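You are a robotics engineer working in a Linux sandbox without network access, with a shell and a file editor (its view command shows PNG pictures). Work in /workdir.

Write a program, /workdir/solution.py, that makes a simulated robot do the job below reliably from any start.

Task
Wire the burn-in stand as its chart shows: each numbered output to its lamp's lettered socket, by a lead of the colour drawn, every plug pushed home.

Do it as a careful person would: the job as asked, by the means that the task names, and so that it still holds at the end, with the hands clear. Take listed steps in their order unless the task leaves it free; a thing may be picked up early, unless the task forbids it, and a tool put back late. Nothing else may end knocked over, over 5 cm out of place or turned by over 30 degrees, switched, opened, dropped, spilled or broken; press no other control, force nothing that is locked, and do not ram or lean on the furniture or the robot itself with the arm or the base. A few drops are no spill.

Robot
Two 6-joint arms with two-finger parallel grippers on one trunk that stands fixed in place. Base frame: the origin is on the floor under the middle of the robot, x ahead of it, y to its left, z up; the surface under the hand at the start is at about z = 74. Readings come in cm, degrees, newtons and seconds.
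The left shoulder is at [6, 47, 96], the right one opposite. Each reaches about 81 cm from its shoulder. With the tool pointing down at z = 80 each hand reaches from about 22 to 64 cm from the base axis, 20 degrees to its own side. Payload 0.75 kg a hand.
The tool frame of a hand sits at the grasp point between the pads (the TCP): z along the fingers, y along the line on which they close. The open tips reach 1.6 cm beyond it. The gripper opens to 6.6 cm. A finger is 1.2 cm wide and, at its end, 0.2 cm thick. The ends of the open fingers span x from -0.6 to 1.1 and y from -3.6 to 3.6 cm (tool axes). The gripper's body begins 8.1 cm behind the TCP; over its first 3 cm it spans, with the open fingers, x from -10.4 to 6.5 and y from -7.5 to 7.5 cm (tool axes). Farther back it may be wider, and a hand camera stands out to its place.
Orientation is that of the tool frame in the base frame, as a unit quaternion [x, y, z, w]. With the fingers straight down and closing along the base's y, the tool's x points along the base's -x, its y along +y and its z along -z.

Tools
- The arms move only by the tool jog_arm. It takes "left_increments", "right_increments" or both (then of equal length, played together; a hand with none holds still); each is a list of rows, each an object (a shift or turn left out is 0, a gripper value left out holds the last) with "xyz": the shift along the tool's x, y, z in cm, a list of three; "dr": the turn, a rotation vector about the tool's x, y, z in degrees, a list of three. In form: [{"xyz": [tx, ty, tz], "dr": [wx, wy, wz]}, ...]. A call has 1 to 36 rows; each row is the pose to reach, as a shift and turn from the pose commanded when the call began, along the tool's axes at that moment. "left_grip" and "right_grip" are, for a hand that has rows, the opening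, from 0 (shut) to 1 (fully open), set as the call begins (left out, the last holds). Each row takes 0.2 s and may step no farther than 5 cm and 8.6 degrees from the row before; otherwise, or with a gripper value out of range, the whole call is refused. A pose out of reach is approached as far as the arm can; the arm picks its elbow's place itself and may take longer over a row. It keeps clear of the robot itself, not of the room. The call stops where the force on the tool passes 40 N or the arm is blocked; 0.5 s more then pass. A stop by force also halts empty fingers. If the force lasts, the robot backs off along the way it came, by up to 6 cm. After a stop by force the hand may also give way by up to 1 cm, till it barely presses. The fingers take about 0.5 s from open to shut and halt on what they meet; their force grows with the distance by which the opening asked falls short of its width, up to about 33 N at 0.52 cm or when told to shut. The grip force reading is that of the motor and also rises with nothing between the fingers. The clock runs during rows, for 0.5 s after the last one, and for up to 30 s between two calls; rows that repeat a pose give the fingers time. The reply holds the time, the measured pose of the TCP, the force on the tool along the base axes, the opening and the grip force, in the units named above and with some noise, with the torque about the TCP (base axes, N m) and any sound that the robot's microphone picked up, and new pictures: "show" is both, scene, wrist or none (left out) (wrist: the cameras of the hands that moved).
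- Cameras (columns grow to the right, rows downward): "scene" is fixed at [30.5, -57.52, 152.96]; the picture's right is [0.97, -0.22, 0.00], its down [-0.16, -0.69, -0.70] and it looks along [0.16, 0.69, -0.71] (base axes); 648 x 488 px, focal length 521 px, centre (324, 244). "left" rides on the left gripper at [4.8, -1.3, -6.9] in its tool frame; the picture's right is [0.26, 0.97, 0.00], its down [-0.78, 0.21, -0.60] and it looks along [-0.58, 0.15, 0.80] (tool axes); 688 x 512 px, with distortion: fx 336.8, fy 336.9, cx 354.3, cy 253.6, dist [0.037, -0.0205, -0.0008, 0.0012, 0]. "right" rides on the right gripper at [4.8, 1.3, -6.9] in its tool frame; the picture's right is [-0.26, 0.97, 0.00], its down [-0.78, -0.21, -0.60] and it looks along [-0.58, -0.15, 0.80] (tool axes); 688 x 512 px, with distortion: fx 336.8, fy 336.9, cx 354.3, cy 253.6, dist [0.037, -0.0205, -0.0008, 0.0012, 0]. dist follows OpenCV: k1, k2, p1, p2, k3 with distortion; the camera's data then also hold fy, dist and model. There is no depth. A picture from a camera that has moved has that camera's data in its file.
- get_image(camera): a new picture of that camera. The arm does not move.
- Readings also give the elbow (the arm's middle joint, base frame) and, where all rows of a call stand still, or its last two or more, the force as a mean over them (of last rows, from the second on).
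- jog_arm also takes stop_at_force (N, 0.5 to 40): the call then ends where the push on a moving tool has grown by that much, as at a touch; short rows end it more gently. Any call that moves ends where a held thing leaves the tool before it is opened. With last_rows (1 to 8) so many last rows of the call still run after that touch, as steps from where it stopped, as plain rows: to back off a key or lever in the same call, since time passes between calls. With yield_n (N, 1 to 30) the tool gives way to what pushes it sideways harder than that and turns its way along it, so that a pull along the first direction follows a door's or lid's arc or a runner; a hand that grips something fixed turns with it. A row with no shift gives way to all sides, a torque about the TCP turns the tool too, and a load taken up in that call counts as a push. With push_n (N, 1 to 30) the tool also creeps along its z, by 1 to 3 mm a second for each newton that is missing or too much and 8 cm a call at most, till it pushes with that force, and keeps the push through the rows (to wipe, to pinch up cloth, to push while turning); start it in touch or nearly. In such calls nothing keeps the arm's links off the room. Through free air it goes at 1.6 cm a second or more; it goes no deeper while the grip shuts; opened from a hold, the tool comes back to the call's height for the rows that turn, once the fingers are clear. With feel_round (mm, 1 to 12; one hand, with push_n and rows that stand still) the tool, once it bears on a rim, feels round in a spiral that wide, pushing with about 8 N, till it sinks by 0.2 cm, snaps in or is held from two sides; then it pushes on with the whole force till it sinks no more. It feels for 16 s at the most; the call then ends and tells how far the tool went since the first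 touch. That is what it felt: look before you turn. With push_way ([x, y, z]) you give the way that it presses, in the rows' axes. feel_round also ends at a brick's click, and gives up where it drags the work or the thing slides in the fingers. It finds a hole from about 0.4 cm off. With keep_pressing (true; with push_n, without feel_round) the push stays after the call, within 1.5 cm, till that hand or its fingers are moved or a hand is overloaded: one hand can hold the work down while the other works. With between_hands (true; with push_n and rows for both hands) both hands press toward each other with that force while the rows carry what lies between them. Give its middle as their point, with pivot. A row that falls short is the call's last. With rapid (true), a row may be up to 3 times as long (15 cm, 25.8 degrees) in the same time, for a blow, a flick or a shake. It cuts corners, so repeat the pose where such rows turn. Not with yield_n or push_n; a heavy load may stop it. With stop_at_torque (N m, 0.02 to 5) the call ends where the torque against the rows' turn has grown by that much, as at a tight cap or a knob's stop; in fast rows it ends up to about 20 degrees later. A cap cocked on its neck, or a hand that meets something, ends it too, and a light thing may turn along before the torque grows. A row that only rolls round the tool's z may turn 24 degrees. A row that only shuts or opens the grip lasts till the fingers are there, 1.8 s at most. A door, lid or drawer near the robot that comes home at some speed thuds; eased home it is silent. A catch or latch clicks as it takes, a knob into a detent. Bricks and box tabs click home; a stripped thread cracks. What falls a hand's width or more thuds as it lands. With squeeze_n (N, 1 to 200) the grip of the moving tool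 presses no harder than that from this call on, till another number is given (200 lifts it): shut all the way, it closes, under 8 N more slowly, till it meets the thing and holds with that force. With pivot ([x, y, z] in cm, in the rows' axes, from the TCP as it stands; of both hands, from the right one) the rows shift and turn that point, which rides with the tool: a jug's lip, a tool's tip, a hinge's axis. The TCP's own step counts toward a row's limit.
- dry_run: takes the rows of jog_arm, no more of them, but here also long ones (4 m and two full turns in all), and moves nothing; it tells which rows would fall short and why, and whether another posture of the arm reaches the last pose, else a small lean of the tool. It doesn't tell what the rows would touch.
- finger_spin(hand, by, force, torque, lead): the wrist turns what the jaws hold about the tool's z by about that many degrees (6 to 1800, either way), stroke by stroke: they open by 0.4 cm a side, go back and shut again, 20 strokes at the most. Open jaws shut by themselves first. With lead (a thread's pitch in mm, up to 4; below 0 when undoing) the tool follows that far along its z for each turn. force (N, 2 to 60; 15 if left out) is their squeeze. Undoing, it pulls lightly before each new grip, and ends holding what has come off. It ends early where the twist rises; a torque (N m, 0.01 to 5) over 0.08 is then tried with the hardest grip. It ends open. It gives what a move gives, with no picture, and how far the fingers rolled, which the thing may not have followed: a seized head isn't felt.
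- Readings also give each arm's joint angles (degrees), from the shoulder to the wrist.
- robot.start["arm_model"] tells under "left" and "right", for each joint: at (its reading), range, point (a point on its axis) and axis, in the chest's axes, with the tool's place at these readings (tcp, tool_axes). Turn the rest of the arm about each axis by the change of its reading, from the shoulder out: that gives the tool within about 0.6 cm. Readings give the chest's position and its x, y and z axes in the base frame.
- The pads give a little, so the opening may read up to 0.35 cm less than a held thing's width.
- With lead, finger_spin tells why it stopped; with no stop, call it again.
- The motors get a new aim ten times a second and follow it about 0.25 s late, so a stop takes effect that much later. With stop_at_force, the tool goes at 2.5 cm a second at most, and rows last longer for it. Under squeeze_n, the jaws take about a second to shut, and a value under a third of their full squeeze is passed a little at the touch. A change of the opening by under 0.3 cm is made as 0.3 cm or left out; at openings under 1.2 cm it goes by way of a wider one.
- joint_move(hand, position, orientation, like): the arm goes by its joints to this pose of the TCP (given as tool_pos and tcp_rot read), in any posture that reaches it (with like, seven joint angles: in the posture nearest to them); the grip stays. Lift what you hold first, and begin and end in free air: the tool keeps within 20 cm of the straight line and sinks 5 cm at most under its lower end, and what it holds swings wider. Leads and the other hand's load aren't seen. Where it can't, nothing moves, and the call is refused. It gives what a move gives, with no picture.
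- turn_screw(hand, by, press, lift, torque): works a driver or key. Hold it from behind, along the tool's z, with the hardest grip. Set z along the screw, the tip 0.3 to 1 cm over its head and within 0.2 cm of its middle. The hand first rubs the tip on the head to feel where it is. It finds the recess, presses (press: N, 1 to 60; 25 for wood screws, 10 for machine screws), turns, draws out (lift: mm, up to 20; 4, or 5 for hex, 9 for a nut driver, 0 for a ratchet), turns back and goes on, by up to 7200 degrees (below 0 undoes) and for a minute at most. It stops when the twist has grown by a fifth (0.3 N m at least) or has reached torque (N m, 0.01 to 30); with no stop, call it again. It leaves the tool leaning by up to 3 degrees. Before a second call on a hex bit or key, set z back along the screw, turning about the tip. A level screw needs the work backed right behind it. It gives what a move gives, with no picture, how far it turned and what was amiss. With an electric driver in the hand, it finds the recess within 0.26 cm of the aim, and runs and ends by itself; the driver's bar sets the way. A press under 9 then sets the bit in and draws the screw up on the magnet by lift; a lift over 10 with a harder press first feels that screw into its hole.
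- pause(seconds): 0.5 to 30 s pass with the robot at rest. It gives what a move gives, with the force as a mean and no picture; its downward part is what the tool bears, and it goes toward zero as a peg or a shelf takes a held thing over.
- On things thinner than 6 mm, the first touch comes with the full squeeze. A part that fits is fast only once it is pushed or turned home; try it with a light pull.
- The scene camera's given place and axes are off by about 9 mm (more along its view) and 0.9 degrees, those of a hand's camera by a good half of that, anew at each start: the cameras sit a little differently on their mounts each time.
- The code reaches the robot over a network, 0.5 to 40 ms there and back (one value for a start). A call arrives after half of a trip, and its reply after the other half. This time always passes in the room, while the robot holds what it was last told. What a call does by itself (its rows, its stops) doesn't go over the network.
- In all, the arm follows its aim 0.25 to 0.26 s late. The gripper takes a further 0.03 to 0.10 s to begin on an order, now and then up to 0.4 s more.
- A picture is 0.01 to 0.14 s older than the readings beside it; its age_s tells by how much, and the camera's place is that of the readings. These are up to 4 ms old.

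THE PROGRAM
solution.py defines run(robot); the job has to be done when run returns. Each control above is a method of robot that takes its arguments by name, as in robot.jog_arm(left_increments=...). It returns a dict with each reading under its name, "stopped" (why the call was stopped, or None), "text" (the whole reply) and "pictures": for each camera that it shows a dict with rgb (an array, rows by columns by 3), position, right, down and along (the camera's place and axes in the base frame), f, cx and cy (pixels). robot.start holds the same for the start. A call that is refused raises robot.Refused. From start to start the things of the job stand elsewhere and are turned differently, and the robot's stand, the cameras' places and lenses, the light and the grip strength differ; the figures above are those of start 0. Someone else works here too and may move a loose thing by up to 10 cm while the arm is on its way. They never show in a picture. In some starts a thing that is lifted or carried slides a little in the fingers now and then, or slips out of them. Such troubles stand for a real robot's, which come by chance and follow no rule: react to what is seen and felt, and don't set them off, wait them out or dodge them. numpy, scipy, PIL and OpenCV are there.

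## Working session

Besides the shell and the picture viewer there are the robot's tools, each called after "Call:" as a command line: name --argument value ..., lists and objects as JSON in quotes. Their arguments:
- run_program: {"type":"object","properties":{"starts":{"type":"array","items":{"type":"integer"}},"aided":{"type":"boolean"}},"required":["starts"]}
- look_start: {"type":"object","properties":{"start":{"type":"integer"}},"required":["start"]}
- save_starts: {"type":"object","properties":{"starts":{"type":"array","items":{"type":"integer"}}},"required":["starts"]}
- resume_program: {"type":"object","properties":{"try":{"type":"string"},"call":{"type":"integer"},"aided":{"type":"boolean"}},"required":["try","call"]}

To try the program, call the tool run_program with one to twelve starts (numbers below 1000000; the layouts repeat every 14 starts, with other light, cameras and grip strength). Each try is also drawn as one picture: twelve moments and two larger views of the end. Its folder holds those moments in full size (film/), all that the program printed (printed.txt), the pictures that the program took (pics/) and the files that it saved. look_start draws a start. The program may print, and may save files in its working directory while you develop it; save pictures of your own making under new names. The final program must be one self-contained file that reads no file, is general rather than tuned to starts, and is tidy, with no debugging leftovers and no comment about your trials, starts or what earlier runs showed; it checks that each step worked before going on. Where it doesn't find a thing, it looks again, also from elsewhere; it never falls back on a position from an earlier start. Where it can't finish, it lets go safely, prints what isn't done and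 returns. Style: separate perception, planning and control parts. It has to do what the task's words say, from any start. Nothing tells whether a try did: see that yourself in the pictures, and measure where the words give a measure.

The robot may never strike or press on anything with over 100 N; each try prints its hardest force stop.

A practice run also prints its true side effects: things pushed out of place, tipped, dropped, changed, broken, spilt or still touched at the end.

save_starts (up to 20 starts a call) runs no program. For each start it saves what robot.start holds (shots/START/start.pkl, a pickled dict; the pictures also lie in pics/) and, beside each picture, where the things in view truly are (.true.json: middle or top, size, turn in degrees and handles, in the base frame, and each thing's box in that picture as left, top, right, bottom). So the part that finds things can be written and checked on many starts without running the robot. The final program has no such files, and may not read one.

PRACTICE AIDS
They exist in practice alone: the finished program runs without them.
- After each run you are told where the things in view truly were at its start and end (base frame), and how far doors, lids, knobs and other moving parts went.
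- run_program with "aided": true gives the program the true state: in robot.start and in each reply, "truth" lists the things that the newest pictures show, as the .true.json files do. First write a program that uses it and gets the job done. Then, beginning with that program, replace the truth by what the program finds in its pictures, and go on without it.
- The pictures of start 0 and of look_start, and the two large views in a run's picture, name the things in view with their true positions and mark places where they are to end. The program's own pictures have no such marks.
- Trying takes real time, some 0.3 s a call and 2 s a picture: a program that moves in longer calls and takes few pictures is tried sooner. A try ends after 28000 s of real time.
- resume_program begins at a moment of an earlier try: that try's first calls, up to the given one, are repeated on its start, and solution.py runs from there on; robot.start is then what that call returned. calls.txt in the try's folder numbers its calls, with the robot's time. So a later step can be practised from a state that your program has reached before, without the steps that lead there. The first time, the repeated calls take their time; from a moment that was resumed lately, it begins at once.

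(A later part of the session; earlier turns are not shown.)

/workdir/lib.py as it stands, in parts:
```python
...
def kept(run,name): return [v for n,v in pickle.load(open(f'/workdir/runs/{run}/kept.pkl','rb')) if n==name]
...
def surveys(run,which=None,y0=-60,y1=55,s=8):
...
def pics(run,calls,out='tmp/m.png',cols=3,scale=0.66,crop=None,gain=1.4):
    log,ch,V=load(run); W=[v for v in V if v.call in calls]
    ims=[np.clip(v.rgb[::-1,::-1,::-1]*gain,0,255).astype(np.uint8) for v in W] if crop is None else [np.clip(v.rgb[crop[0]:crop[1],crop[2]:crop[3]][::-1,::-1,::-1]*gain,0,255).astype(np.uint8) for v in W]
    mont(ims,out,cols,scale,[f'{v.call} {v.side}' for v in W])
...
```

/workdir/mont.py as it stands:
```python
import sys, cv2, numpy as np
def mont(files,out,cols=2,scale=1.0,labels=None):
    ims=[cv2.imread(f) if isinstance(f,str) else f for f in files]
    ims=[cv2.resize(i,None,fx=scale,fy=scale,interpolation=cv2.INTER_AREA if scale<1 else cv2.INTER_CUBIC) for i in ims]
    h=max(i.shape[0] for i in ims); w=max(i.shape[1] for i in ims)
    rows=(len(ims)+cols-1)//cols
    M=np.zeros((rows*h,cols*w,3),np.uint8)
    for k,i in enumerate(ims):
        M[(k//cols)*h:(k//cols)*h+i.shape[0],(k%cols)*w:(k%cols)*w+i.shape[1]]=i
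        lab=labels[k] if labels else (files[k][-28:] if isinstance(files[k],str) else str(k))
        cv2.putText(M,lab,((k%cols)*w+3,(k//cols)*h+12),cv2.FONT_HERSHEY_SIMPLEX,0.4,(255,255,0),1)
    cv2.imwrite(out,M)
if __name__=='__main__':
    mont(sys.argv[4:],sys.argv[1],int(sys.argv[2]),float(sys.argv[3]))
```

View /workdir/tmp/m.png

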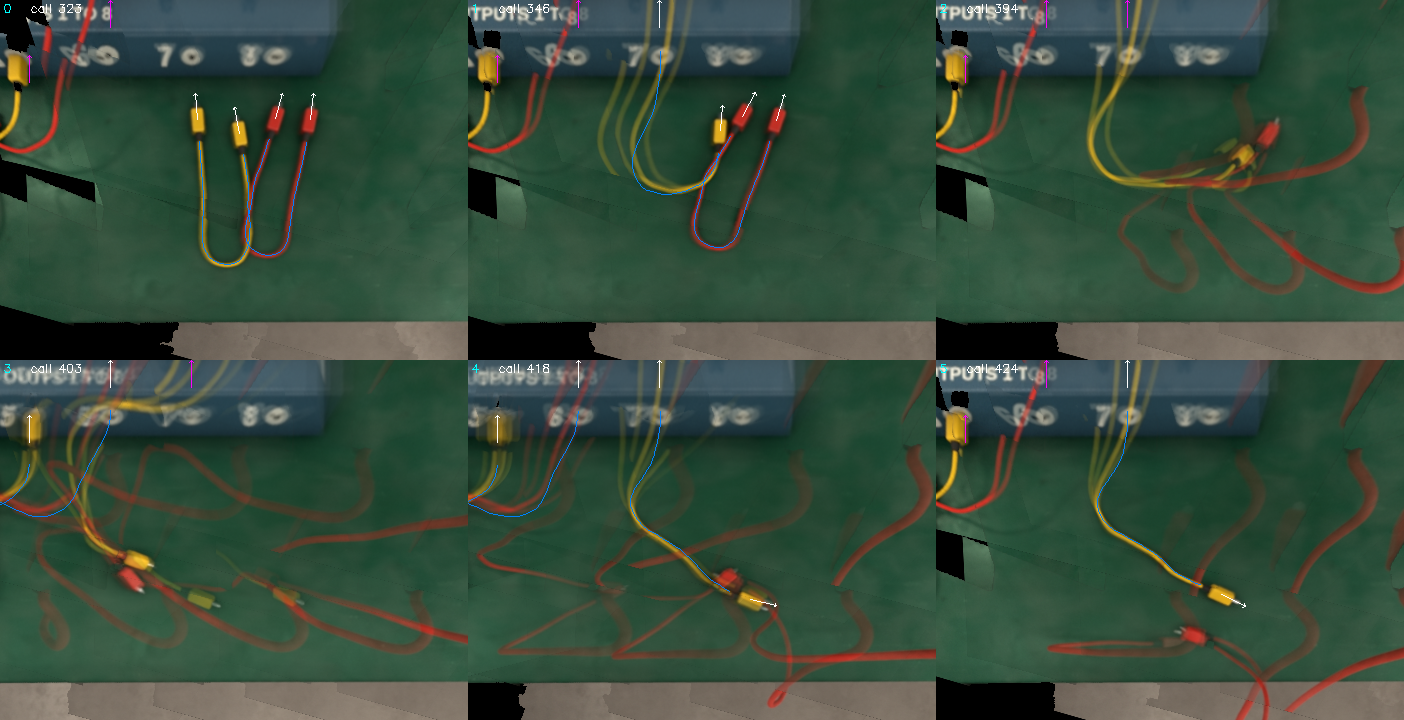

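View /workdir/tmp/m2.png

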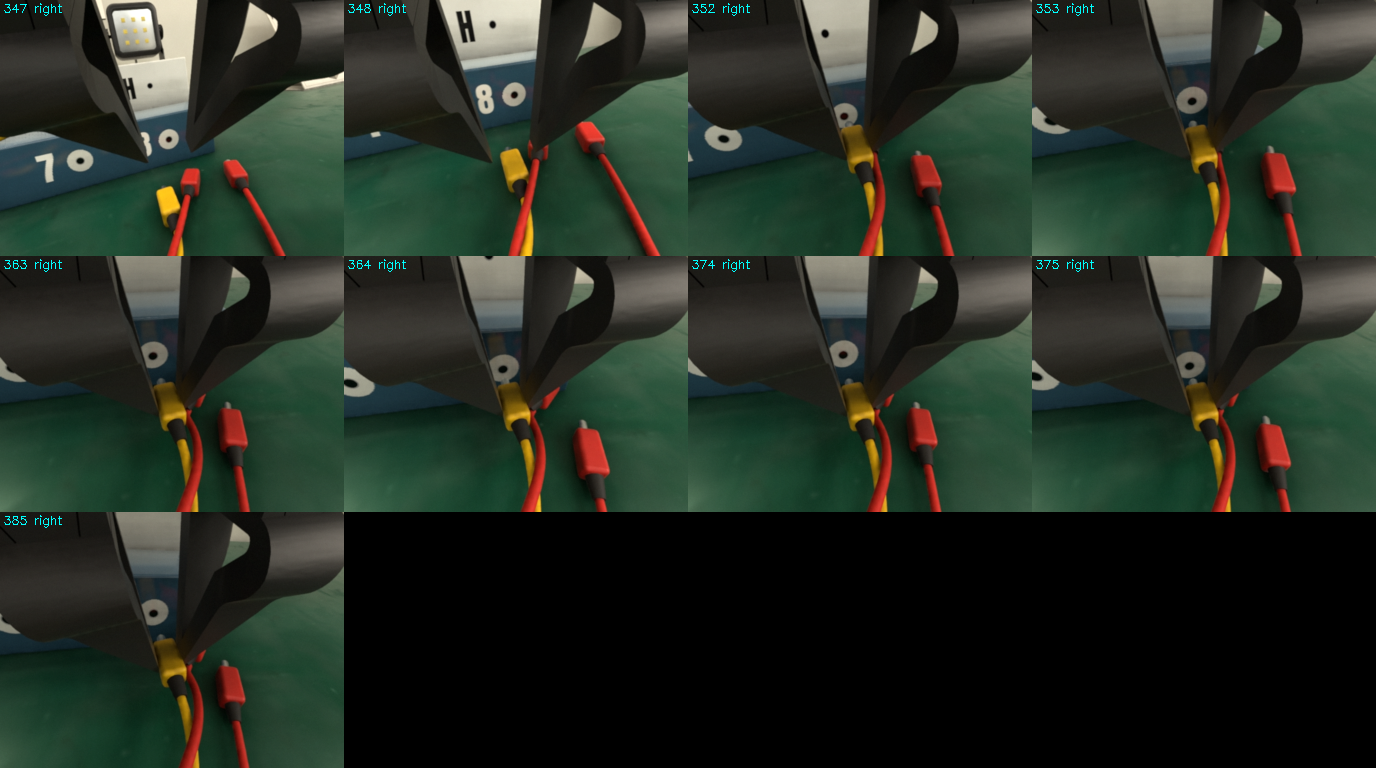

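```bash
cd /workdir && cat > an11.py <<'E'
exec(open('lib.py').read())
run='010_start6'
pics(run,[389,391,393,399,419,425,426,430,455,470,505,516],'tmp/m2.png',cols=4,scale=0.5)
E
python3 an11.py; grep -n -E "^(4[2-6][0-9]|51[0-9]) " runs/010_start6/calls.txt | cut -c1-120 | head -5; awk '/call 424/,/survey/' runs/010_start6/notes.txt | cut -c1-170 | grep -v "^ near 1.8"
```

```text
420:420 1089.3 s jog_arm
421:421 1091.2 s jog_arm
422:422 1093.2 s jog_arm
423:423 1095.4 s jog_arm
424:424 1104.1 s jog_arm
transfer yellow [ 31.95 -41.62  74.76] -115 -> (0, 7) right lean 22 grip 0 cost 0.6 down [0. 0.] call 424
 approach 1 [  0.28   0.1   -0.12   5.68 -12.76   1.65] 0.94 3.0 z 0.86
 approach 2 [  0.21  -0.34  -0.6   -6.27 -13.21  -0.9 ] 0.83 6.5 z 0.38
 half [-0.21 -0.1   0.02  0.02  0.21  0.29]
 down [-0.13 -0.06 -0.17 -0.05 -0.03 -0.32] [1.1 0.2 4.9]
 shut 1.19 [-0.05 -0.08 -0.09 -0.04 -0.21 -0.26]
 held [-0.29 -0.06  0.6   2.19 -0.48 -0.07] 0.91 2.7 1.19
 held [-0.03 -0.01  0.03  1.9   0.15 -0.48] 0.91 2.7 1.19
 near 1.35 [-1.18  0.22  0.1 ] [-0.4  -0.5  -1.01 -0.93 -0.23  0.54] [ 0.   -0.05 -0.03]
 held [-0.17  0.04  0.15  0.9   1.42 -0.61] 0.91 2.5 1.19
 near 1.35 [-1.56 -0.13 -0.03] [-0.37 -0.28 -0.96 -0.94 -0.19  0.4 ] [ 0.   -0.05 -0.03]
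 push 2 [-1.06 -0.14 -0.05] [-9.95  0.03  3.07] None call 439
 push 7 [-1.04 -0.14 -0.06] [-17.47  -0.02   6.39] None call 440
 push 13 [-1.03 -0.12 -0.08] [-21.77  -0.18   8.08] None call 441
 push 19 [-1.03 -0.12 -0.08] [-29.07  -0.09   7.39] None call 442
 push 25 [-0.55 -0.05  0.09] [-20.1    0.69  -3.51] None call 443
 push 31 [-0.03 -0.02  0.17] [-26.09   0.84  -2.03] snap call 444
  -- t 1159.6 448 cpu 96.896630199
survey -52 34 14 loose 2 doubts [None, None] [((0, 1), (1, 0), 7), ((0, 0), (1, 2), 5), ((0, 2), (1, 1), 5), ((0, 4), (1, 3), 5), ((0, 3), (1, 5), 4), ((0, 7), (1, 6), 5)
```

View /workdir/tmp/m2.png

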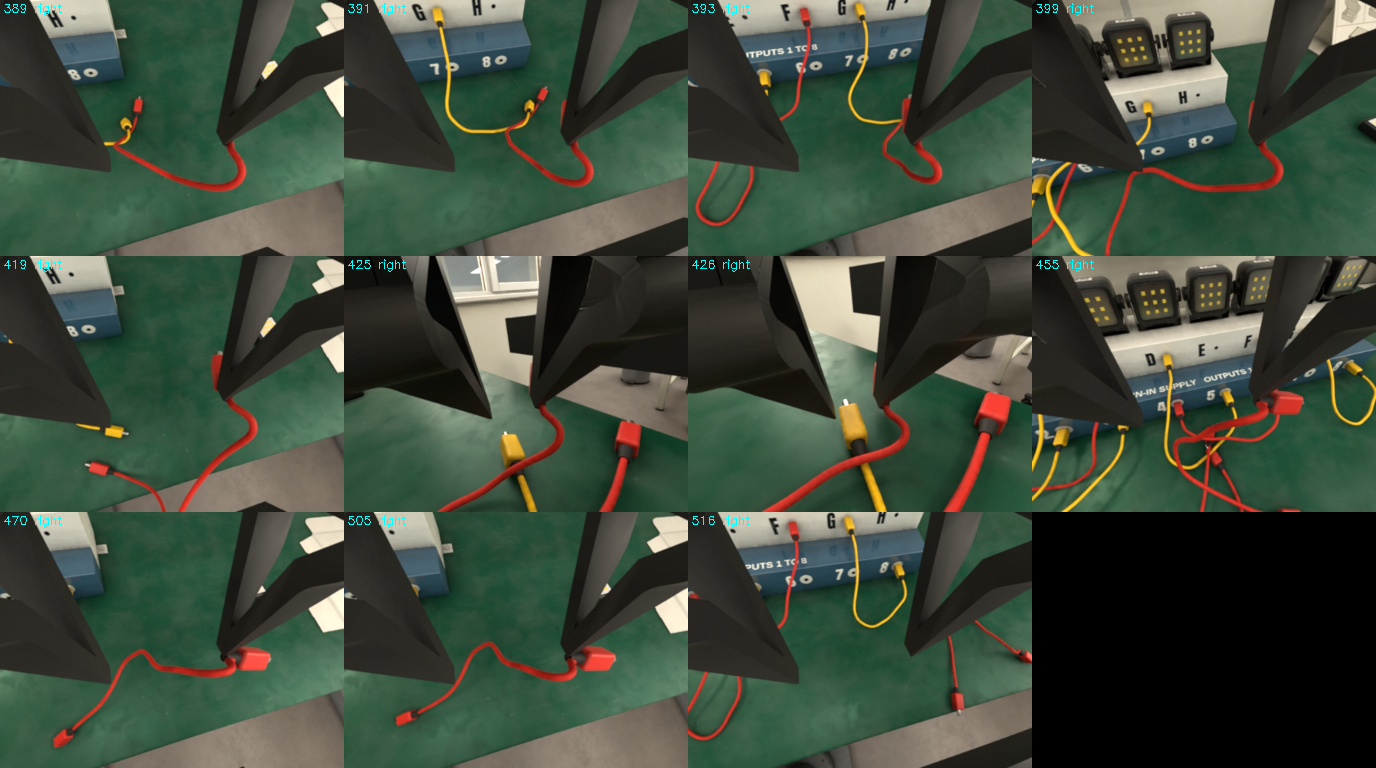

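```bash
cd /workdir && cat > an11.py <<'E'
exec(open('lib.py').read())
run='010_start2'
calls=[c for c,n,p in kept(run,'survey')]; print(calls)
ims=surveys(run,[k for k,c in enumerate(calls) if c in (38,59,82,122,137,161,185,213)],y0=-22,y1=30,s=8)
ims+=surveys(run,[k for k,c in enumerate(calls) if c in (240,266,330,352,387,408,483)],y0=0,y1=52,s=8)
mont(ims,'tmp/m.png',4,1.0)
E
python3 an11.py
```

```text
[38, 44, 59, 82, 116, 122, 137, 161, 185, 214, 221, 228, 235, 240, 266, 279, 292, 324, 330, 352, 377, 387, 398, 408, 467, 477, 483, 511, 538, 548, 564, 569, 599, 646]
```

View /workdir/tmp/m.png

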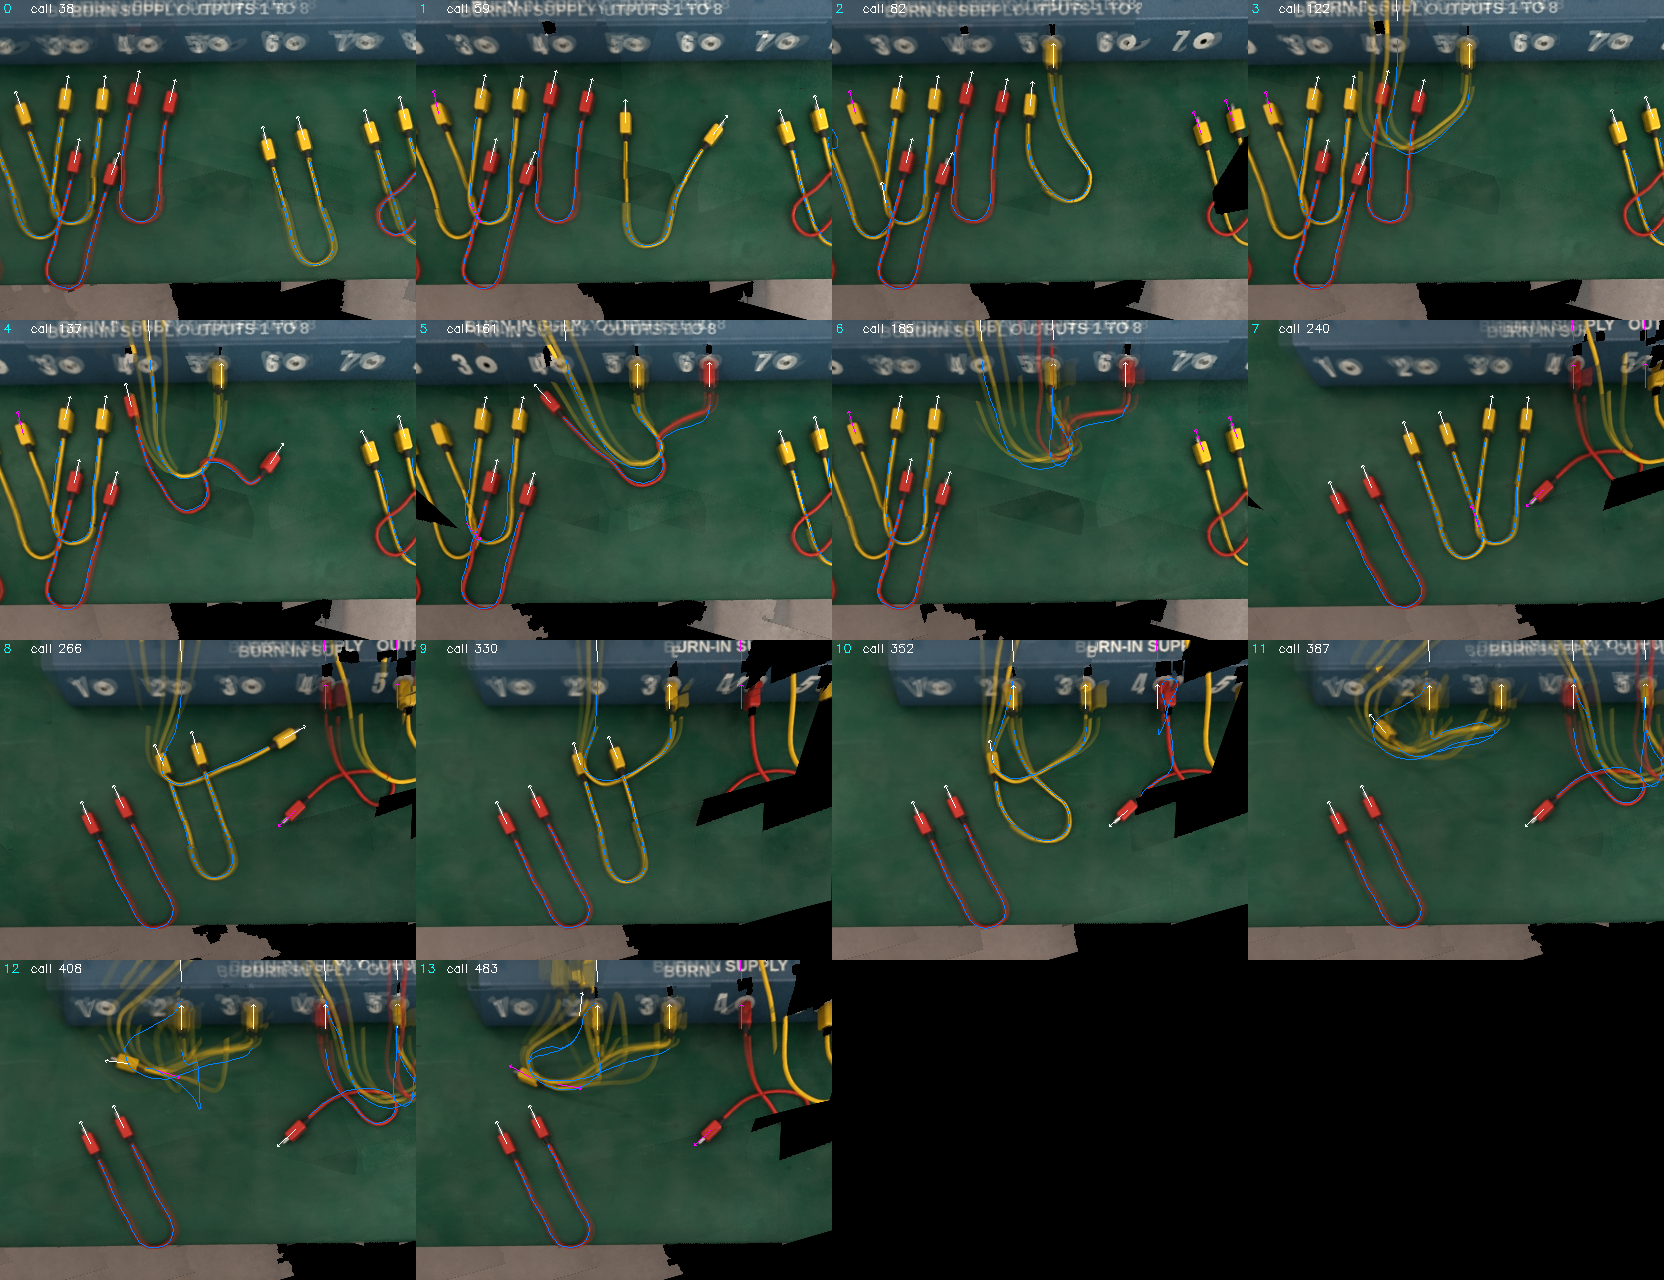

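```bash
cd /workdir && cat src/c_leads.py
```

```text
# ---------------------------------------------------------------- perception: plugs and cords

def ramp(value, low, high):
    return np.clip((value - low) / (high - low), 0, 1).astype(np.float32)


def colour_maps(rgb):
    """Four maps from 0 to 1: red, yellow, black, and clear (not hidden by a gripper)."""
    red, green, blue = np.moveaxis(cv2.GaussianBlur(rgb.astype(np.float32), (0, 0), 0.6), 2, 0)
    total = red + green + blue + 10
    redness, yellowness = (red - green) / total, (green - blue) / total
    warm = ramp(redness + yellowness, 0.16, 0.34)
    yellow = ramp(yellowness - 0.45 * redness, 0.03, 0.09)
    black = ramp(cv2.GaussianBlur(redness, (0, 0), 1.0), -0.10, -0.05) * (1 - warm) * ramp(total, 260, 190)
    hidden = cv2.morphologyEx((black > 0.5).astype(np.uint8), cv2.MORPH_OPEN, np.ones((9, 9), np.uint8))
    clear = np.maximum(1 - cv2.dilate(hidden, np.ones((3, 3), np.uint8)), warm > 0.9)
    return np.dstack([warm * (1 - yellow), warm * yellow, black, clear]).astype(np.float32)


def evidence(views, points):
    """How well the pictures bear out red, yellow and black at points in space, and how many pictures see each."""
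    flat = np.reshape(points, (-1, 3))
    grid = np.resize(flat, (-(-len(flat) // 1000), 1000, 3))
    hits, seen = np.zeros((2, len(flat), 3))
    for view in views:
        values = view.sample(view.maps, grid).reshape(-1, 4)[:len(flat)]
        hits += values[:, :3]
        seen[:, :2] += values[:, 3:] * (1 - 0.7 * values[:, 1::-1])
        seen[:, 2] += np.maximum(values[:, 2], values[:, 3])
    share = np.clip((hits + 0.05) / (seen + 0.15), 0, 1)
    return share.reshape(np.shape(points)), seen[:, :2].max(1).reshape(np.shape(points)[:-1])


class Plug:
    def __init__(self, colour, frame, quality=1.0, socket=None):
        self.colour, self.frame, self.quality, self.socket = colour, frame, quality, socket
        self.mate, self.cord, self.doubt = None, None, np.inf
        self.covered = 0

    @property
    def centre(self):
        return self.frame[:3, 3]

    @property
    def heading(self):
        return heading_of(self.frame[:3, 0])

    @property
    def tail(self):
        return apply(self.frame, [BOOT_END, 0, 0])


def cone(near, far):
    """Rim points of a cone along a plug's axis, between two pairs of x and radius."""
    angles = np.radians(np.arange(0, 360, 30))
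    return np.array([(x, radius * np.cos(a), radius * np.sin(a)) for x, radius in (near, far) for a in angles])


BODY_CORE = np.array(list(itertools.product((-1, 1), repeat=3))) * (BODY_HALF - BODY_BEVEL)
BOOT = cone((-BODY_HALF[0], 0.45), (BOOT_END, 0.31))
CORD_START = cone((BOOT_END, 0.33), (BOOT_END - 1.5, 0.6))


def outline_distance(view, frame, shape, pixels):
    """Signed distance of pixels from the outline of a convex shape, in cm at the shape."""
    outline = view.project(apply(frame, shape))
    if np.isnan(outline).any():
        return np.full(len(pixels), 9.0)
    outline = outline[cv2.convexHull(outline.astype(np.float32), returnPoints=False).ravel()]
    edges = np.roll(outline, -1, 0) - outline
    ways = unit(edges)
    normals = ways[:, ::-1] * [1, -1]
    beyond = pixels @ normals.T - (outline * normals).sum(1)
    along = pixels @ ways.T - (outline * ways).sum(1)
    past = along - np.clip(along, 0, (edges * ways).sum(1))
    distance = np.where(beyond.max(1) > 0, np.sqrt((beyond ** 2 + past ** 2).min(1)), beyond.max(1))
    return distance * apply(inverse(view.pose), frame[:3, 3])[2] / view.matrix[0, 0]


def body_distance(view, frame, pixels):
    """Signed distance of pixels from the part of a plug's body that its boot leaves in sight."""
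    distance = outline_distance(view, frame, BODY_CORE, pixels) - BODY_BEVEL
    if apply(inverse(frame), view.pose[:3, 3])[0] < -BODY_HALF[0]:
        distance = np.maximum(distance, -outline_distance(view, frame, BOOT, pixels))
    return distance


def body_samples(view, colour, frame, band):
    """Pixels on and around a plug's body, with their colour values and weights."""
    centre, depth = view.project(frame[:3, 3]), apply(inverse(view.pose), frame[:3, 3])[2]
    if np.isnan(centre).any() or depth < 4:
        return None
    scale = view.matrix[0, 0] / depth
    reach, stride = int((2.0 + band) * scale), max(1, int(0.07 * scale))
    pixels = np.mgrid[-reach:reach + 1:stride, -reach:reach + 1:stride].reshape(2, -1).T + centre.astype(int)
    pixels = pixels[((pixels >= 0) & (pixels < view.rgb.shape[1::-1])).all(1)]
    pixels = pixels[outline_distance(view, frame, BODY_CORE, pixels) < band]
    values = view.maps[pixels[:, 1], pixels[:, 0]]
    weights = values[:, 3] * (1 - 0.8 * values[:, 2])
    if weights.sum() < 30:
        return None
    weights[outline_distance(view, frame, BOOT, pixels) < 0.15] = 1
    weights *= (1 - values[:, 1 - colour]) * (outline_distance(view, frame, CORD_START, pixels) > 0)
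    return view, pixels.astype(float), values[:, colour], weights * stride / scale


def fit_body(views, colour, frame, spread, bands=(0.8, 0.3)):
    """Fits a plug's body to its outlines. spread: how far it may shift and turn, along and about its own axes.

    Returns the pose, how well the outlines match (0 to 1) and the area that was compared.
    """
    spread, step = np.asarray(spread, float), np.zeros(6)
    match = area = 0.0

    def placed(values):
        return frame @ pose(turn(values[3:] * spread[3:]), values[:3] * spread[:3])

    for band in bands:
        samples = [s for s in (body_samples(view, colour, placed(step), band) for view in views) if s is not None]
        if not samples:
            return frame, 0.0, 0.0
        seen, weights = (np.concatenate([s[n] for s in samples]) for n in (2, 3))

        def drawn(values):
            distance = np.concatenate([body_distance(s[0], placed(values), s[1]) for s in samples])
            return 0.5 - 0.5 * np.tanh(distance / (0.2 * band))

        def residuals(values):
            return np.r_[(drawn(values) - seen) * weights / 0.04, values]

        step = least_squares(residuals, step, xtol=1e-3, ftol=1e-3, max_nfev=15).x
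        model = drawn(step)
        area = model @ weights ** 2
        match = np.minimum(model, seen) @ weights ** 2 / max(np.maximum(model, seen) @ weights ** 2, 1e-6)
    return placed(step), match, area


def plug_likeness(views, colour, frames):
    """How much the pictures look like a plug at each pose: a body with a gap and then a cord behind it."""
    body = [(x, y, 0) for x in (-1, -0.5, 0, 0.5, 1) for y in (-0.4, 0, 0.4)]
    flanks = [(x, y, 0) for x in (-0.8, 0, 0.8) for y in (-1.15, 1.15)]
    ends = [(x, y, 0) for x in (-1.9, 1.9) for y in (-0.45, 0, 0.45)]
    cord = [(x, y, z) for x in (-2.7, -3.2) for y in (-0.25, 0, 0.25) for z in (-0.2, 0.2)]
    points = np.einsum("nij,mj->nmi", frames[:, :3, :3], body + flanks + ends + cord) + frames[:, None, :3, 3]
    share = evidence(views, points)[0][..., colour]
    body, flanks, ends, cord = np.split(share, np.cumsum([len(body), len(flanks), len(ends)]), axis=1)
    return body.mean(1) - 0.3 * flanks.mean(1) - 0.4 * ends.mean(1) - 0.3 * (1 - cord.reshape(-1, 2, 6).max(2).mean(1))


def find_plugs(views, low, high):
    """The plugs in a box of space whose floor is the table."""
    levels = low[2] + np.array([0.7, 1.4, 2.2, 3.0, 3.8, 4.7, 5.6, 6.5, 7.6, 8.8])
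    grid = np.stack(np.meshgrid(np.arange(low[0], high[0], 0.33), np.arange(low[1], high[1], 0.33), levels, indexing="ij"), -1)
    share, seen = evidence(views, grid)
    handicap = 0.01 * (grid[..., 2] - low[2]) + 0.3 * (seen < 1.5) * (grid[..., 2] > low[2] + 2)
    tries = np.array([pose(plug_rotation(heading), [x, y, 0]) for heading in range(0, 360, 15)
                      for x in (-0.7, -0.35, 0, 0.35, 0.7) for y in (-0.7, -0.35, 0, 0.35, 0.7)])
    found = []
    for colour in range(len(COLOURS)):
        solid = ndimage.uniform_filter(share[..., colour], (3, 3, 1)) + 0.3 * ndimage.uniform_filter(share[..., colour], (7, 7, 1))
        solid -= handicap
        peaks = (solid > 0.88) & (solid == ndimage.maximum_filter(solid, (5, 5, 3)))
        for spot in grid[peaks][np.argsort(-solid[peaks])][:60]:
            if any(np.linalg.norm(spot - plug.centre) < 1.2 and plug.quality > 0.7 for plug in found):
                continue
            frames = pose(position=spot) @ tries
            likeness = plug_likeness(views, colour, frames)
            if likeness.max() < 0.55:
                continue
            aloft = spot[2] > low[2] + 1.6
            frame, match, area = fit_body(views, colour, frames[likeness.argmax()], [0.6, 0.6, 0.4, 5, 30 if aloft else 8, 15])
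            quality = min(match, plug_likeness(views, colour, frame[None])[0])
            if quality > 0.55 and area > 1.5:
                found.append(Plug(colour, frame, quality))
    plugs = []
    for plug in sorted(found, key=lambda p: -p.quality):
        apart = all(np.linalg.norm(plug.centre - other.centre) > 1.2 for other in plugs)
        if apart and own_sightings(views, plug, plugs) >= (2 if plug.centre[2] > low[2] + 2 else 1):
            plugs.append(plug)
    return plugs


def own_sightings(views, plug, others):
    """In how many pictures a plug shows where none of the others does."""
    count = 0
    for view in views:
        pixel = view.project(plug.centre[None])
        if view.sample(view.maps, plug.centre[None, None])[0, 0, plug.colour] > 0.5:
            count += all(outline_distance(view, other.frame, BODY_CORE, pixel)[0] > 0 for other in others)
    return count


def trace_cord(views, plug, ends, table):
    """Follows a plug's cord by a beam search; gives for each of the other plugs the cost and the way to it."""
    stride, beam = 0.75, 250
    turns = np.radians([(a, b) for a in (-58, -38, -24, -11, 0, 11, 24, 38, 58) for b in (-28, -12, 0, 12, 28)]
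                       + [(a, b) for a in (-30, 0, 30) for b in (-52, 52)])
    bend_cost = (turns ** 2).sum(1) * 1.5
    paths = np.array([[apply(plug.frame, [BOOT_END, y, z])] for y in (-0.2, 0, 0.2) for z in (-0.3, 0, 0.3)])
    ways, costs = np.tile(-plug.frame[:3, 0], (len(paths), 1)), np.zeros(len(paths))
    best = [(np.inf, None)] * len(ends)
    for count in range(1, int((CORD_LENGTH + 3) / stride)):
        across = unit(np.cross([0.01, 0, 1], ways))
        new_ways = unit(ways[:, None] + np.tan(turns[:, :1]) * across[:, None] + np.tan(turns[:, 1:]) * np.cross(ways, across)[:, None])
        spots = paths[:, None, -1] + stride * new_ways
        height = spots[..., 2] - table
        new_costs = (costs[:, None] + bend_cost - np.log(0.1 + 0.9 * evidence(views, spots)[0][..., plug.colour])
                     + 0.01 * height + 5 * (height < -0.1)).ravel()
        spots, new_ways = spots.reshape(-1, 3), new_ways.reshape(-1, 3)
        order = np.argsort(new_costs)[:beam * 12]
        cells = np.round(np.column_stack([spots[order] / [0.35, 0.35, 0.5], new_ways[order] * 2.5])).astype(np.int64)
        kept = order[np.sort(np.unique(cells @ 1021 ** np.arange(6), return_index=True)[1])[:beam]]
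        paths = np.concatenate([paths[kept // len(turns)], spots[kept, None]], 1)
        ways, costs = new_ways[kept], new_costs[kept]
        for n, end in enumerate(ends):
            gap = end.tail - paths[:, -1]
            along = gap @ end.frame[:3, 0]
            aside = np.linalg.norm(gap - along[:, None] * end.frame[:3, 0], axis=1)
            total = (costs + (aside / 0.45) ** 2 + 4 * (1 - ways @ end.frame[:3, 0]) + 99 * ((along < 0) | (along > 2 * stride))
                     + ((count * stride + along - CORD_LENGTH) / 0.8) ** 2)
            if total.min() < best[n][0]:
                best[n] = total.min(), np.vstack([paths[total.argmin()], end.tail])
    return best


def pairings(items):
    """All ways to pair up some of the items."""
    if len(items) < 2:
        yield []
        return
    yield from pairings(items[1:])
    for n in range(1, len(items)):
        for rest in pairings(items[1:n] + items[n + 1:]):
            yield [(items[0], items[n])] + rest


def pair_plugs(views, plugs, table):
    """Gives each plug the mate and the cord that best explain the pictures, where there is one."""
    for colour in range(len(COLOURS)):
        group = [plug for plug in plugs if plug.colour == colour][:10]
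        links = {pair: (np.inf, None) for pair in itertools.permutations(group, 2)}
        for plug in group:
            ends = [end for end in group if end is not plug]
            if all(links[end, plug][0] > 10 for end in ends):
                links.update(zip([(plug, end) for end in ends], trace_cord(views, plug, ends, table)))
        gains = {(a, b): 40 - min(links[a, b][0], links[b, a][0]) for a, b in links}
        for a, b in max(pairings(group), key=lambda pairs: sum(gains[pair] for pair in pairs)):
            if links[b, a][0] < links[a, b][0]:
                a, b = b, a
            cord = centred_cord(views, colour, links[a, b][1])
            a.mate, b.mate, a.cord, b.cord = b, a, cord, cord[::-1]
            a.doubt = b.doubt = links[a, b][0]


def centred_cord(views, colour, cord):
    """A traced cord, with each point moved to the middle of what the pictures show there."""
    ways = unit(np.gradient(cord, axis=0))
    across = unit(np.cross([0.01, 0, 1], ways))
    steps = np.mgrid[-0.4:0.41:0.1, -0.7:0.71:0.1].reshape(2, -1).T
    offsets = steps[:, :1] * across[:, None] + steps[:, 1:] * np.cross(ways, across)[:, None]
    weights = evidence(views, cord[:, None] + offsets)[0][..., colour] ** 8 + 1e-9
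    centres = cord + (weights[..., None] * offsets).sum(1) / weights.sum(1, keepdims=True)
    return ndimage.gaussian_filter1d(centres, 0.8, axis=0, mode="nearest")


def lead_line(plug):
    """Points along a whole lead, from this plug's pin to its mate's."""
    return np.vstack([apply(plug.frame, [[PIN_TIP, 0, 0], [0, 0, 0]]), plug.cord, apply(plug.mate.frame, [[0, 0, 0], [PIN_TIP, 0, 0]])])


def times_covered(views, plug, other):
    """At how many places the other plug's lead lies over this plug's."""
    first, second = lead_line(plug), lead_line(other)
    a, b = np.diff(first, axis=0)[:, None], np.diff(second, axis=0)[None]
    gap = second[None, :-1] - first[:-1, None]

    def cross(u, v):
        return u[..., 0] * v[..., 1] - u[..., 1] * v[..., 0]

    shares = np.array([cross(gap, b), cross(gap, a)]) / (cross(a, b) + 1e-9)
    count = 0
    for i, j in np.argwhere(((shares >= 0) & (shares < 1)).all(0)):
        rise = second[max(j - 3, 0):j + 5, 2].mean() - first[max(i - 3, 0):i + 5, 2].mean()
        if plug.colour != other.colour and abs(rise) < 1.2:
            spot = first[i] + shares[0, i, j] * a[i, 0] + [0, 0, rise / 2]
            share = evidence(views, spot + np.outer([-0.2, 0, 0.2], [0, 0, 1]))[0].mean(0)
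            rise = share[other.colour] - share[plug.colour]
        count += rise > 0.1
    return count


def is_left_end(plug):
    """Whether the cord, followed from this plug, turns so that the mate belongs on its right."""
    ways = np.diff(lead_line(plug)[::2], axis=0)
    headings = np.r_[plug.heading + 180, heading_of(ways.T), plug.mate.heading]
    return wrap(np.diff(headings)).sum() + plug.heading - plug.mate.heading > 0


def read_chart(views, stand):
    """The chart's lines as (output, lamp, colour), or None if they can't all be made out."""
    heights = np.linspace(CHART_HEIGHTS[0], CHART_HEIGHTS[-1], 30)
    places = ((COLUMNS - 1) / 2 - np.arange(COLUMNS)) * CHART_PITCH
    lines = np.zeros((COLUMNS, COLUMNS, len(heights), 3))
    share = np.interp(heights, CHART_HEIGHTS, (0, 0, 1, 1))
    lines[..., 1], lines[..., 2] = places[:, None, None] * (1 - share) + places[None, :, None] * share, heights
    best = None
    for shift in itertools.product((-1, -0.5, 0, 0.5, 1), (-0.6, -0.3, 0, 0.3, 0.6), (-0.6, 0, 0.6)):
        chart = stand @ pose(turn([0, CHART_TILT, 0]), CHART_ORIGIN + shift)
        share, seen = evidence(views, apply(chart, lines))
        scores = (share[..., :2] * np.minimum(seen, 1)[..., None]).mean(2)
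        outputs, lamps = linear_sum_assignment(-scores.max(2))
        drawn = scores[outputs, lamps]
        if best is None or drawn.max(1).sum() > best[0].max(1).sum():
            best = drawn, outputs, lamps
    drawn, outputs, lamps = best
    if drawn.max(1).min() < 0.6:
        return None
    return [(int(output), int(lamp), int(colour)) for output, lamp, colour in zip(outputs, lamps, drawn.argmax(1))]


def socket_shift(view, stand, socket):
    """How far, along the stand's face, a picture shows a socket from where it is expected; None if it isn't seen."""
    dots = find_dots(view.rgb)
    if len(dots) == 0:
        return None
    mouth, rays = apply(stand, socket_point(*socket)), view.rays(dots[:, :2])
    depths = (mouth - view.pose[:3, 3]) @ stand[:3, 0] / (rays @ stand[:3, 0])
    shifts = view.pose[:3, 3] + depths[:, None] * rays - mouth
    bores = 2 * dots[:, 2] * depths / view.matrix[0, 0]
    misses = np.linalg.norm(shifts, axis=1) + 9 * (np.abs(bores / SOCKET_BORE - 1) > 0.3)
    return shifts[misses.argmin()] if misses.min() < 0.7 else None
```

```bash
cd /workdir && cat src/a_geom.py; grep -h "^ down" runs/010_*/notes.txt | tr -d '[]' | awk '{printf "%s/%s ", $4, $10}'
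```

```text
"""Wires the burn-in stand as its chart shows.

Units are cm, degrees and newtons; poses are 4 x 4 matrices in the base frame.
The file has five parts: geometry, perception, planning, control and the job.
"""
import itertools

import cv2
import numpy as np
from scipy import ndimage
from scipy.optimize import least_squares, linear_sum_assignment
from scipy.spatial.transform import Rotation

SIDES = {"left": 1, "right": -1}

# The stand, in its own frame: x into the sockets, y to the left, z up, origin amid the outputs.
COLUMNS = 8
COLUMN_PITCH = 9.0
ROW_STEP = np.array([6.0, 0.0, 5.8])
OUTPUT_HEIGHT = 3.0
SOCKET_BORE = 0.7
STAND_HALF_WIDTH = 38.5
# Steps of the stand's side profile: from this x on, it is this high.
STAND_PROFILE = ((0.0, 2.8), (6.0, 9.0), (9.8, 17.0), (20.0, 45.0))

# The chart: a point amid its lower part, its backward tilt, and where its lines start, bend and end.
CHART_ORIGIN = np.array([21.3, 0.0, 22.0])
CHART_TILT = 20.0
CHART_PITCH = 6.72
CHART_HEIGHTS = (2.4, 3.5, 10.7, 11.9)

# A plug, in its own frame: origin amid the square body, x toward the pin, z up.
COLOURS = ("red", "yellow")
BODY_HALF = np.array([1.3, 0.65, 0.65])
BODY_BEVEL = 0.2
PIN_TIP = 2.3
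BOOT_END = -2.3
CORD_LENGTH = 29.6
CORD_RADIUS = 0.22

# Corners of a finger's end in the tool frame, y counted from the inner face.
FINGER_CORNERS = np.array([[0.92, -0.03, 1.6], [-0.13, -0.03, 1.6]])
FULL_OPENING = 6.6
# Outermost points of the rest of the hand, mirrored in y: finger roots, camera, rail and bracket.
HAND_POINTS = np.array([(x, side * y, z) for side in (-1, 1) for x, y, z in (
    (-3.3, 3, -5), (3, 3, -5), (5.7, 2.4, -7), (6.6, 2.4, -8.1), (-4, 7.5, -8.1), (3, 7.5, -8.1), (-11, 3, -9.5), (-12, 3, -11.8))])


# ---------------------------------------------------------------- geometry

def unit(v):
    v = np.asarray(v, float)
    return v / np.linalg.norm(v, axis=-1, keepdims=True)


def turn(rotvec):
    """Rotation matrix of a rotation vector in degrees."""
    return cv2.Rodrigues(np.radians(np.asarray(rotvec, float)))[0]


def rotvec(matrix):
    return Rotation.from_matrix(matrix[:3, :3]).as_rotvec(degrees=True)


def pose(rotation=np.eye(3), position=(0, 0, 0)):
    frame = np.eye(4)
    frame[:3, :3], frame[:3, 3] = rotation, position
    return frame


def inverse(frame):
    return pose(frame[:3, :3].T, -frame[:3, :3].T @ frame[:3, 3])


def apply(frame, points):
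    return np.asarray(points, float) @ frame[:3, :3].T + frame[:3, 3]


def shifted(frame, shift):
    return pose(frame[:3, :3], frame[:3, 3] + shift)


def difference(target, frame):
    """Shift and turn (base axes) that take frame to target."""
    return np.r_[target[:3, 3] - frame[:3, 3], rotvec(target[:3, :3] @ frame[:3, :3].T)]


def moved(frame, step):
    return pose(turn(step[3:]) @ frame[:3, :3], frame[:3, 3] + step[:3])


def orthonormal(matrix):
    u, _, vt = np.linalg.svd(matrix)
    return u @ vt


def wrap(angle):
    return (angle + 180.0) % 360.0 - 180.0


def heading_of(direction):
    return np.degrees(np.arctan2(direction[1], direction[0]))


def hand_rotation(heading, lean):
    """Fingers down, then leaned forward by lean and turned to the heading."""
    return turn([0, 0, heading]) @ turn([0, -lean, 0]) @ np.diag([-1.0, 1.0, -1.0])


def plug_rotation(heading, pitch=0.0):
    return turn([0, 0, heading]) @ turn([0, -pitch, 0])


def socket_point(row, column):
    """Mouth of a socket in the stand's frame; row 0 holds the outputs, row 1 the lamps' sockets."""
    return row * ROW_STEP + np.array([0.0, ((COLUMNS - 1) / 2 - column) * COLUMN_PITCH, 0.0])


class Chain:
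    """Forward and inverse kinematics of one arm."""

    def __init__(self, model, chest):
        self.used = [j for j, axis in enumerate(model["axis"]) if np.any(axis)]
        self.at = np.array(model["at"], float)[self.used]
        self.limits = np.array(model["range"], float)[self.used]
        self.axes = unit(np.array(model["axis"])[self.used]) @ chest[:3, :3].T
        self.points = apply(chest, np.array(model["point"])[self.used])
        self.tool = chest @ pose(orthonormal(np.array(model["tool_axes"]).T), model["tcp"])

    def forward(self, angles):
        """The tool's pose, and each joint's axis and a point on it."""
        rotation, shift = np.eye(3), np.zeros(3)
        axes, points = np.empty((6, 3)), np.empty((6, 3))
        for j in range(6):
            axes[j], points[j] = rotation @ self.axes[j], rotation @ self.points[j] + shift
            rotation = rotation @ turn(self.axes[j] * (angles[j] - self.at[j]))
            shift = points[j] - rotation @ self.points[j]
        return pose(rotation, shift) @ self.tool, axes, points

    def jacobian(self, angles):
        tool, axes, points = self.forward(angles)
        return tool, np.vstack([np.radians(np.cross(axes, tool[:3, 3] - points)).T, axes.T])

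    def solve(self, target, seed):
        """Joint angles near seed that reach the target, or None."""
        angles = np.array(seed, float)
        for _ in range(25):
            tool, jacobian = self.jacobian(angles)
            error = difference(target, tool)
            if np.abs(error).max() < 2e-3:
                return angles
            step = np.linalg.solve(jacobian.T @ jacobian + 1e-6 * np.eye(6), jacobian.T @ error)
            angles += step * min(1.0, 20.0 / np.abs(step).max())
        return None

    def posture(self, target):
        """The posture that reaches the target with the elbow up and the wrist bent forward, or None."""
        wrist = apply(target @ inverse(self.tool), self.points[4])
        if np.linalg.norm(wrist - self.points[1]) > np.linalg.norm(np.diff(self.points[[1, 2, 4]], axis=0), axis=1).sum():
            return None
        for bend in (60, -40):
            angles = self.solve(target, [heading_of(wrist - self.points[0]) * self.axes[0, 2], 20, 80, 0, bend, 0])
            if angles is not None and wrap(angles[4]) < 0:
                angles = self.solve(target, angles * [1, 1, 1, 1, -1, 1] + [0, 0, 0, 180, 0, 180])
            if angles is not None and self.margin(wrap(angles)) > 7:
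                return wrap(angles)
        return None

    def margin(self, angles):
        """Degrees left to the nearest joint limit."""
        return min((angles - self.limits[:, 0]).min(), (self.limits[:, 1] - angles).min())


class Camera:
    """One picture with its lens and its pose (x right, y down, z along)."""

    def __init__(self, picture):
        self.rgb = np.asarray(picture["rgb"])
        self.matrix = np.array([[picture["f"], 0, picture["cx"]],
                                [0, picture.get("fy", picture["f"]), picture["cy"]], [0, 0, 1.0]])
        self.distortion = np.array(picture.get("dist", np.zeros(5)), float)
        axes = np.column_stack([picture["right"], picture["down"], picture["along"]])
        self.read_pose = pose(orthonormal(axes), picture["position"])
        self.pose = self.read_pose

    def pixels(self, local):
        """Pixels of points in the camera's frame; points out of the lens's field give NaN."""
        depth = np.where(local[..., 2] > 0.5, local[..., 2], np.nan)
        x, y = local[..., 0] / depth, local[..., 1] / depth
        k1, k2, p1, p2, k3 = self.distortion
        r2 = x * x + y * y
        gain = np.where(r2 < 2.4, 1 + r2 * (k1 + r2 * (k2 + r2 * k3)), np.nan)
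        u = x * gain + 2 * p1 * x * y + p2 * (r2 + 2 * x * x)
        v = y * gain + p1 * (r2 + 2 * y * y) + 2 * p2 * x * y
        return np.stack([u * self.matrix[0, 0] + self.matrix[0, 2],
                         v * self.matrix[1, 1] + self.matrix[1, 2]], -1)

    def project(self, points):
        return self.pixels(apply(inverse(self.pose), points))

    def local_rays(self, pixels):
        flat = cv2.undistortPoints(np.array(pixels, float).reshape(-1, 1, 2), self.matrix, self.distortion)
        return np.column_stack([flat[:, 0], np.ones(len(flat))])

    def rays(self, pixels):
        return self.local_rays(pixels) @ self.pose[:3, :3].T

    def sample(self, image, points, outside=0):
        """Values of an image of this camera at a grid of points in space."""
        at = np.nan_to_num(self.project(points), nan=-9.0).astype(np.float32)
        return cv2.remap(image, at[..., 0], at[..., 1], cv2.INTER_LINEAR, borderValue=outside)
-0.04/1.7 -0.01/2.1 0.07/0.5 -0.14/1.5 -0.11/1.2 -0.23/1.4 0.09/2.7 0.05/0.4 0.1/3.3 0.07/0.6 -0.02/1.4 0.12/2.9 -0.08/1. -0.03/1.2 -0.14/1. -0.19/1.3 0./1.7 -0.07/1.4 -0.13/1.1 0.02/1. 0.11/3.1 -0.17/1.8 0.1/2.4 -0.04/2.2 -0.17/0. -0.06/1.9 -0.06/1.2 0.01/0.8 -0.23/1.4 -0.11/0.9 -0.08/0.7 0.13/2.3 -0.01/0.1 -0.12/1.1 -0.04/0.9 0.05/1. -0.26/1.5 -0./1.5 -0.01/1.9 -0.1/1.5 -0.06/0.4 -0.08/0.9 -0.29/9.1 0.01/1.4 0.02/1.8 -0.03/2.1 0.14/4.9 0.01/1. 0.02/1.1 -0.12/1.2 -0.07/1.8 -0.07/1.8 0.11/0.9 0.12/0.9 -0.02/1.4 -0.04/2.5 -0.2/1.2 -0.05/1.1 -0.12/1.7 -0.11/1.7 -0.08/1.9 -0.04/1.4 0.04/0.5 -0.02/1.8 0.27/1.7 -0.05/1. -0.1/1.2 -0.13/1.1 -0.16/2.4 -0.12/0.8 -0.27/0.9 -0.01/1.6 -0.11/1.3 -0.82/12.2 -0.15/1.5 0.04/1. 0.09/4.2 -0.16/1. -0.22/6.9 -0.17/4.9 
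```

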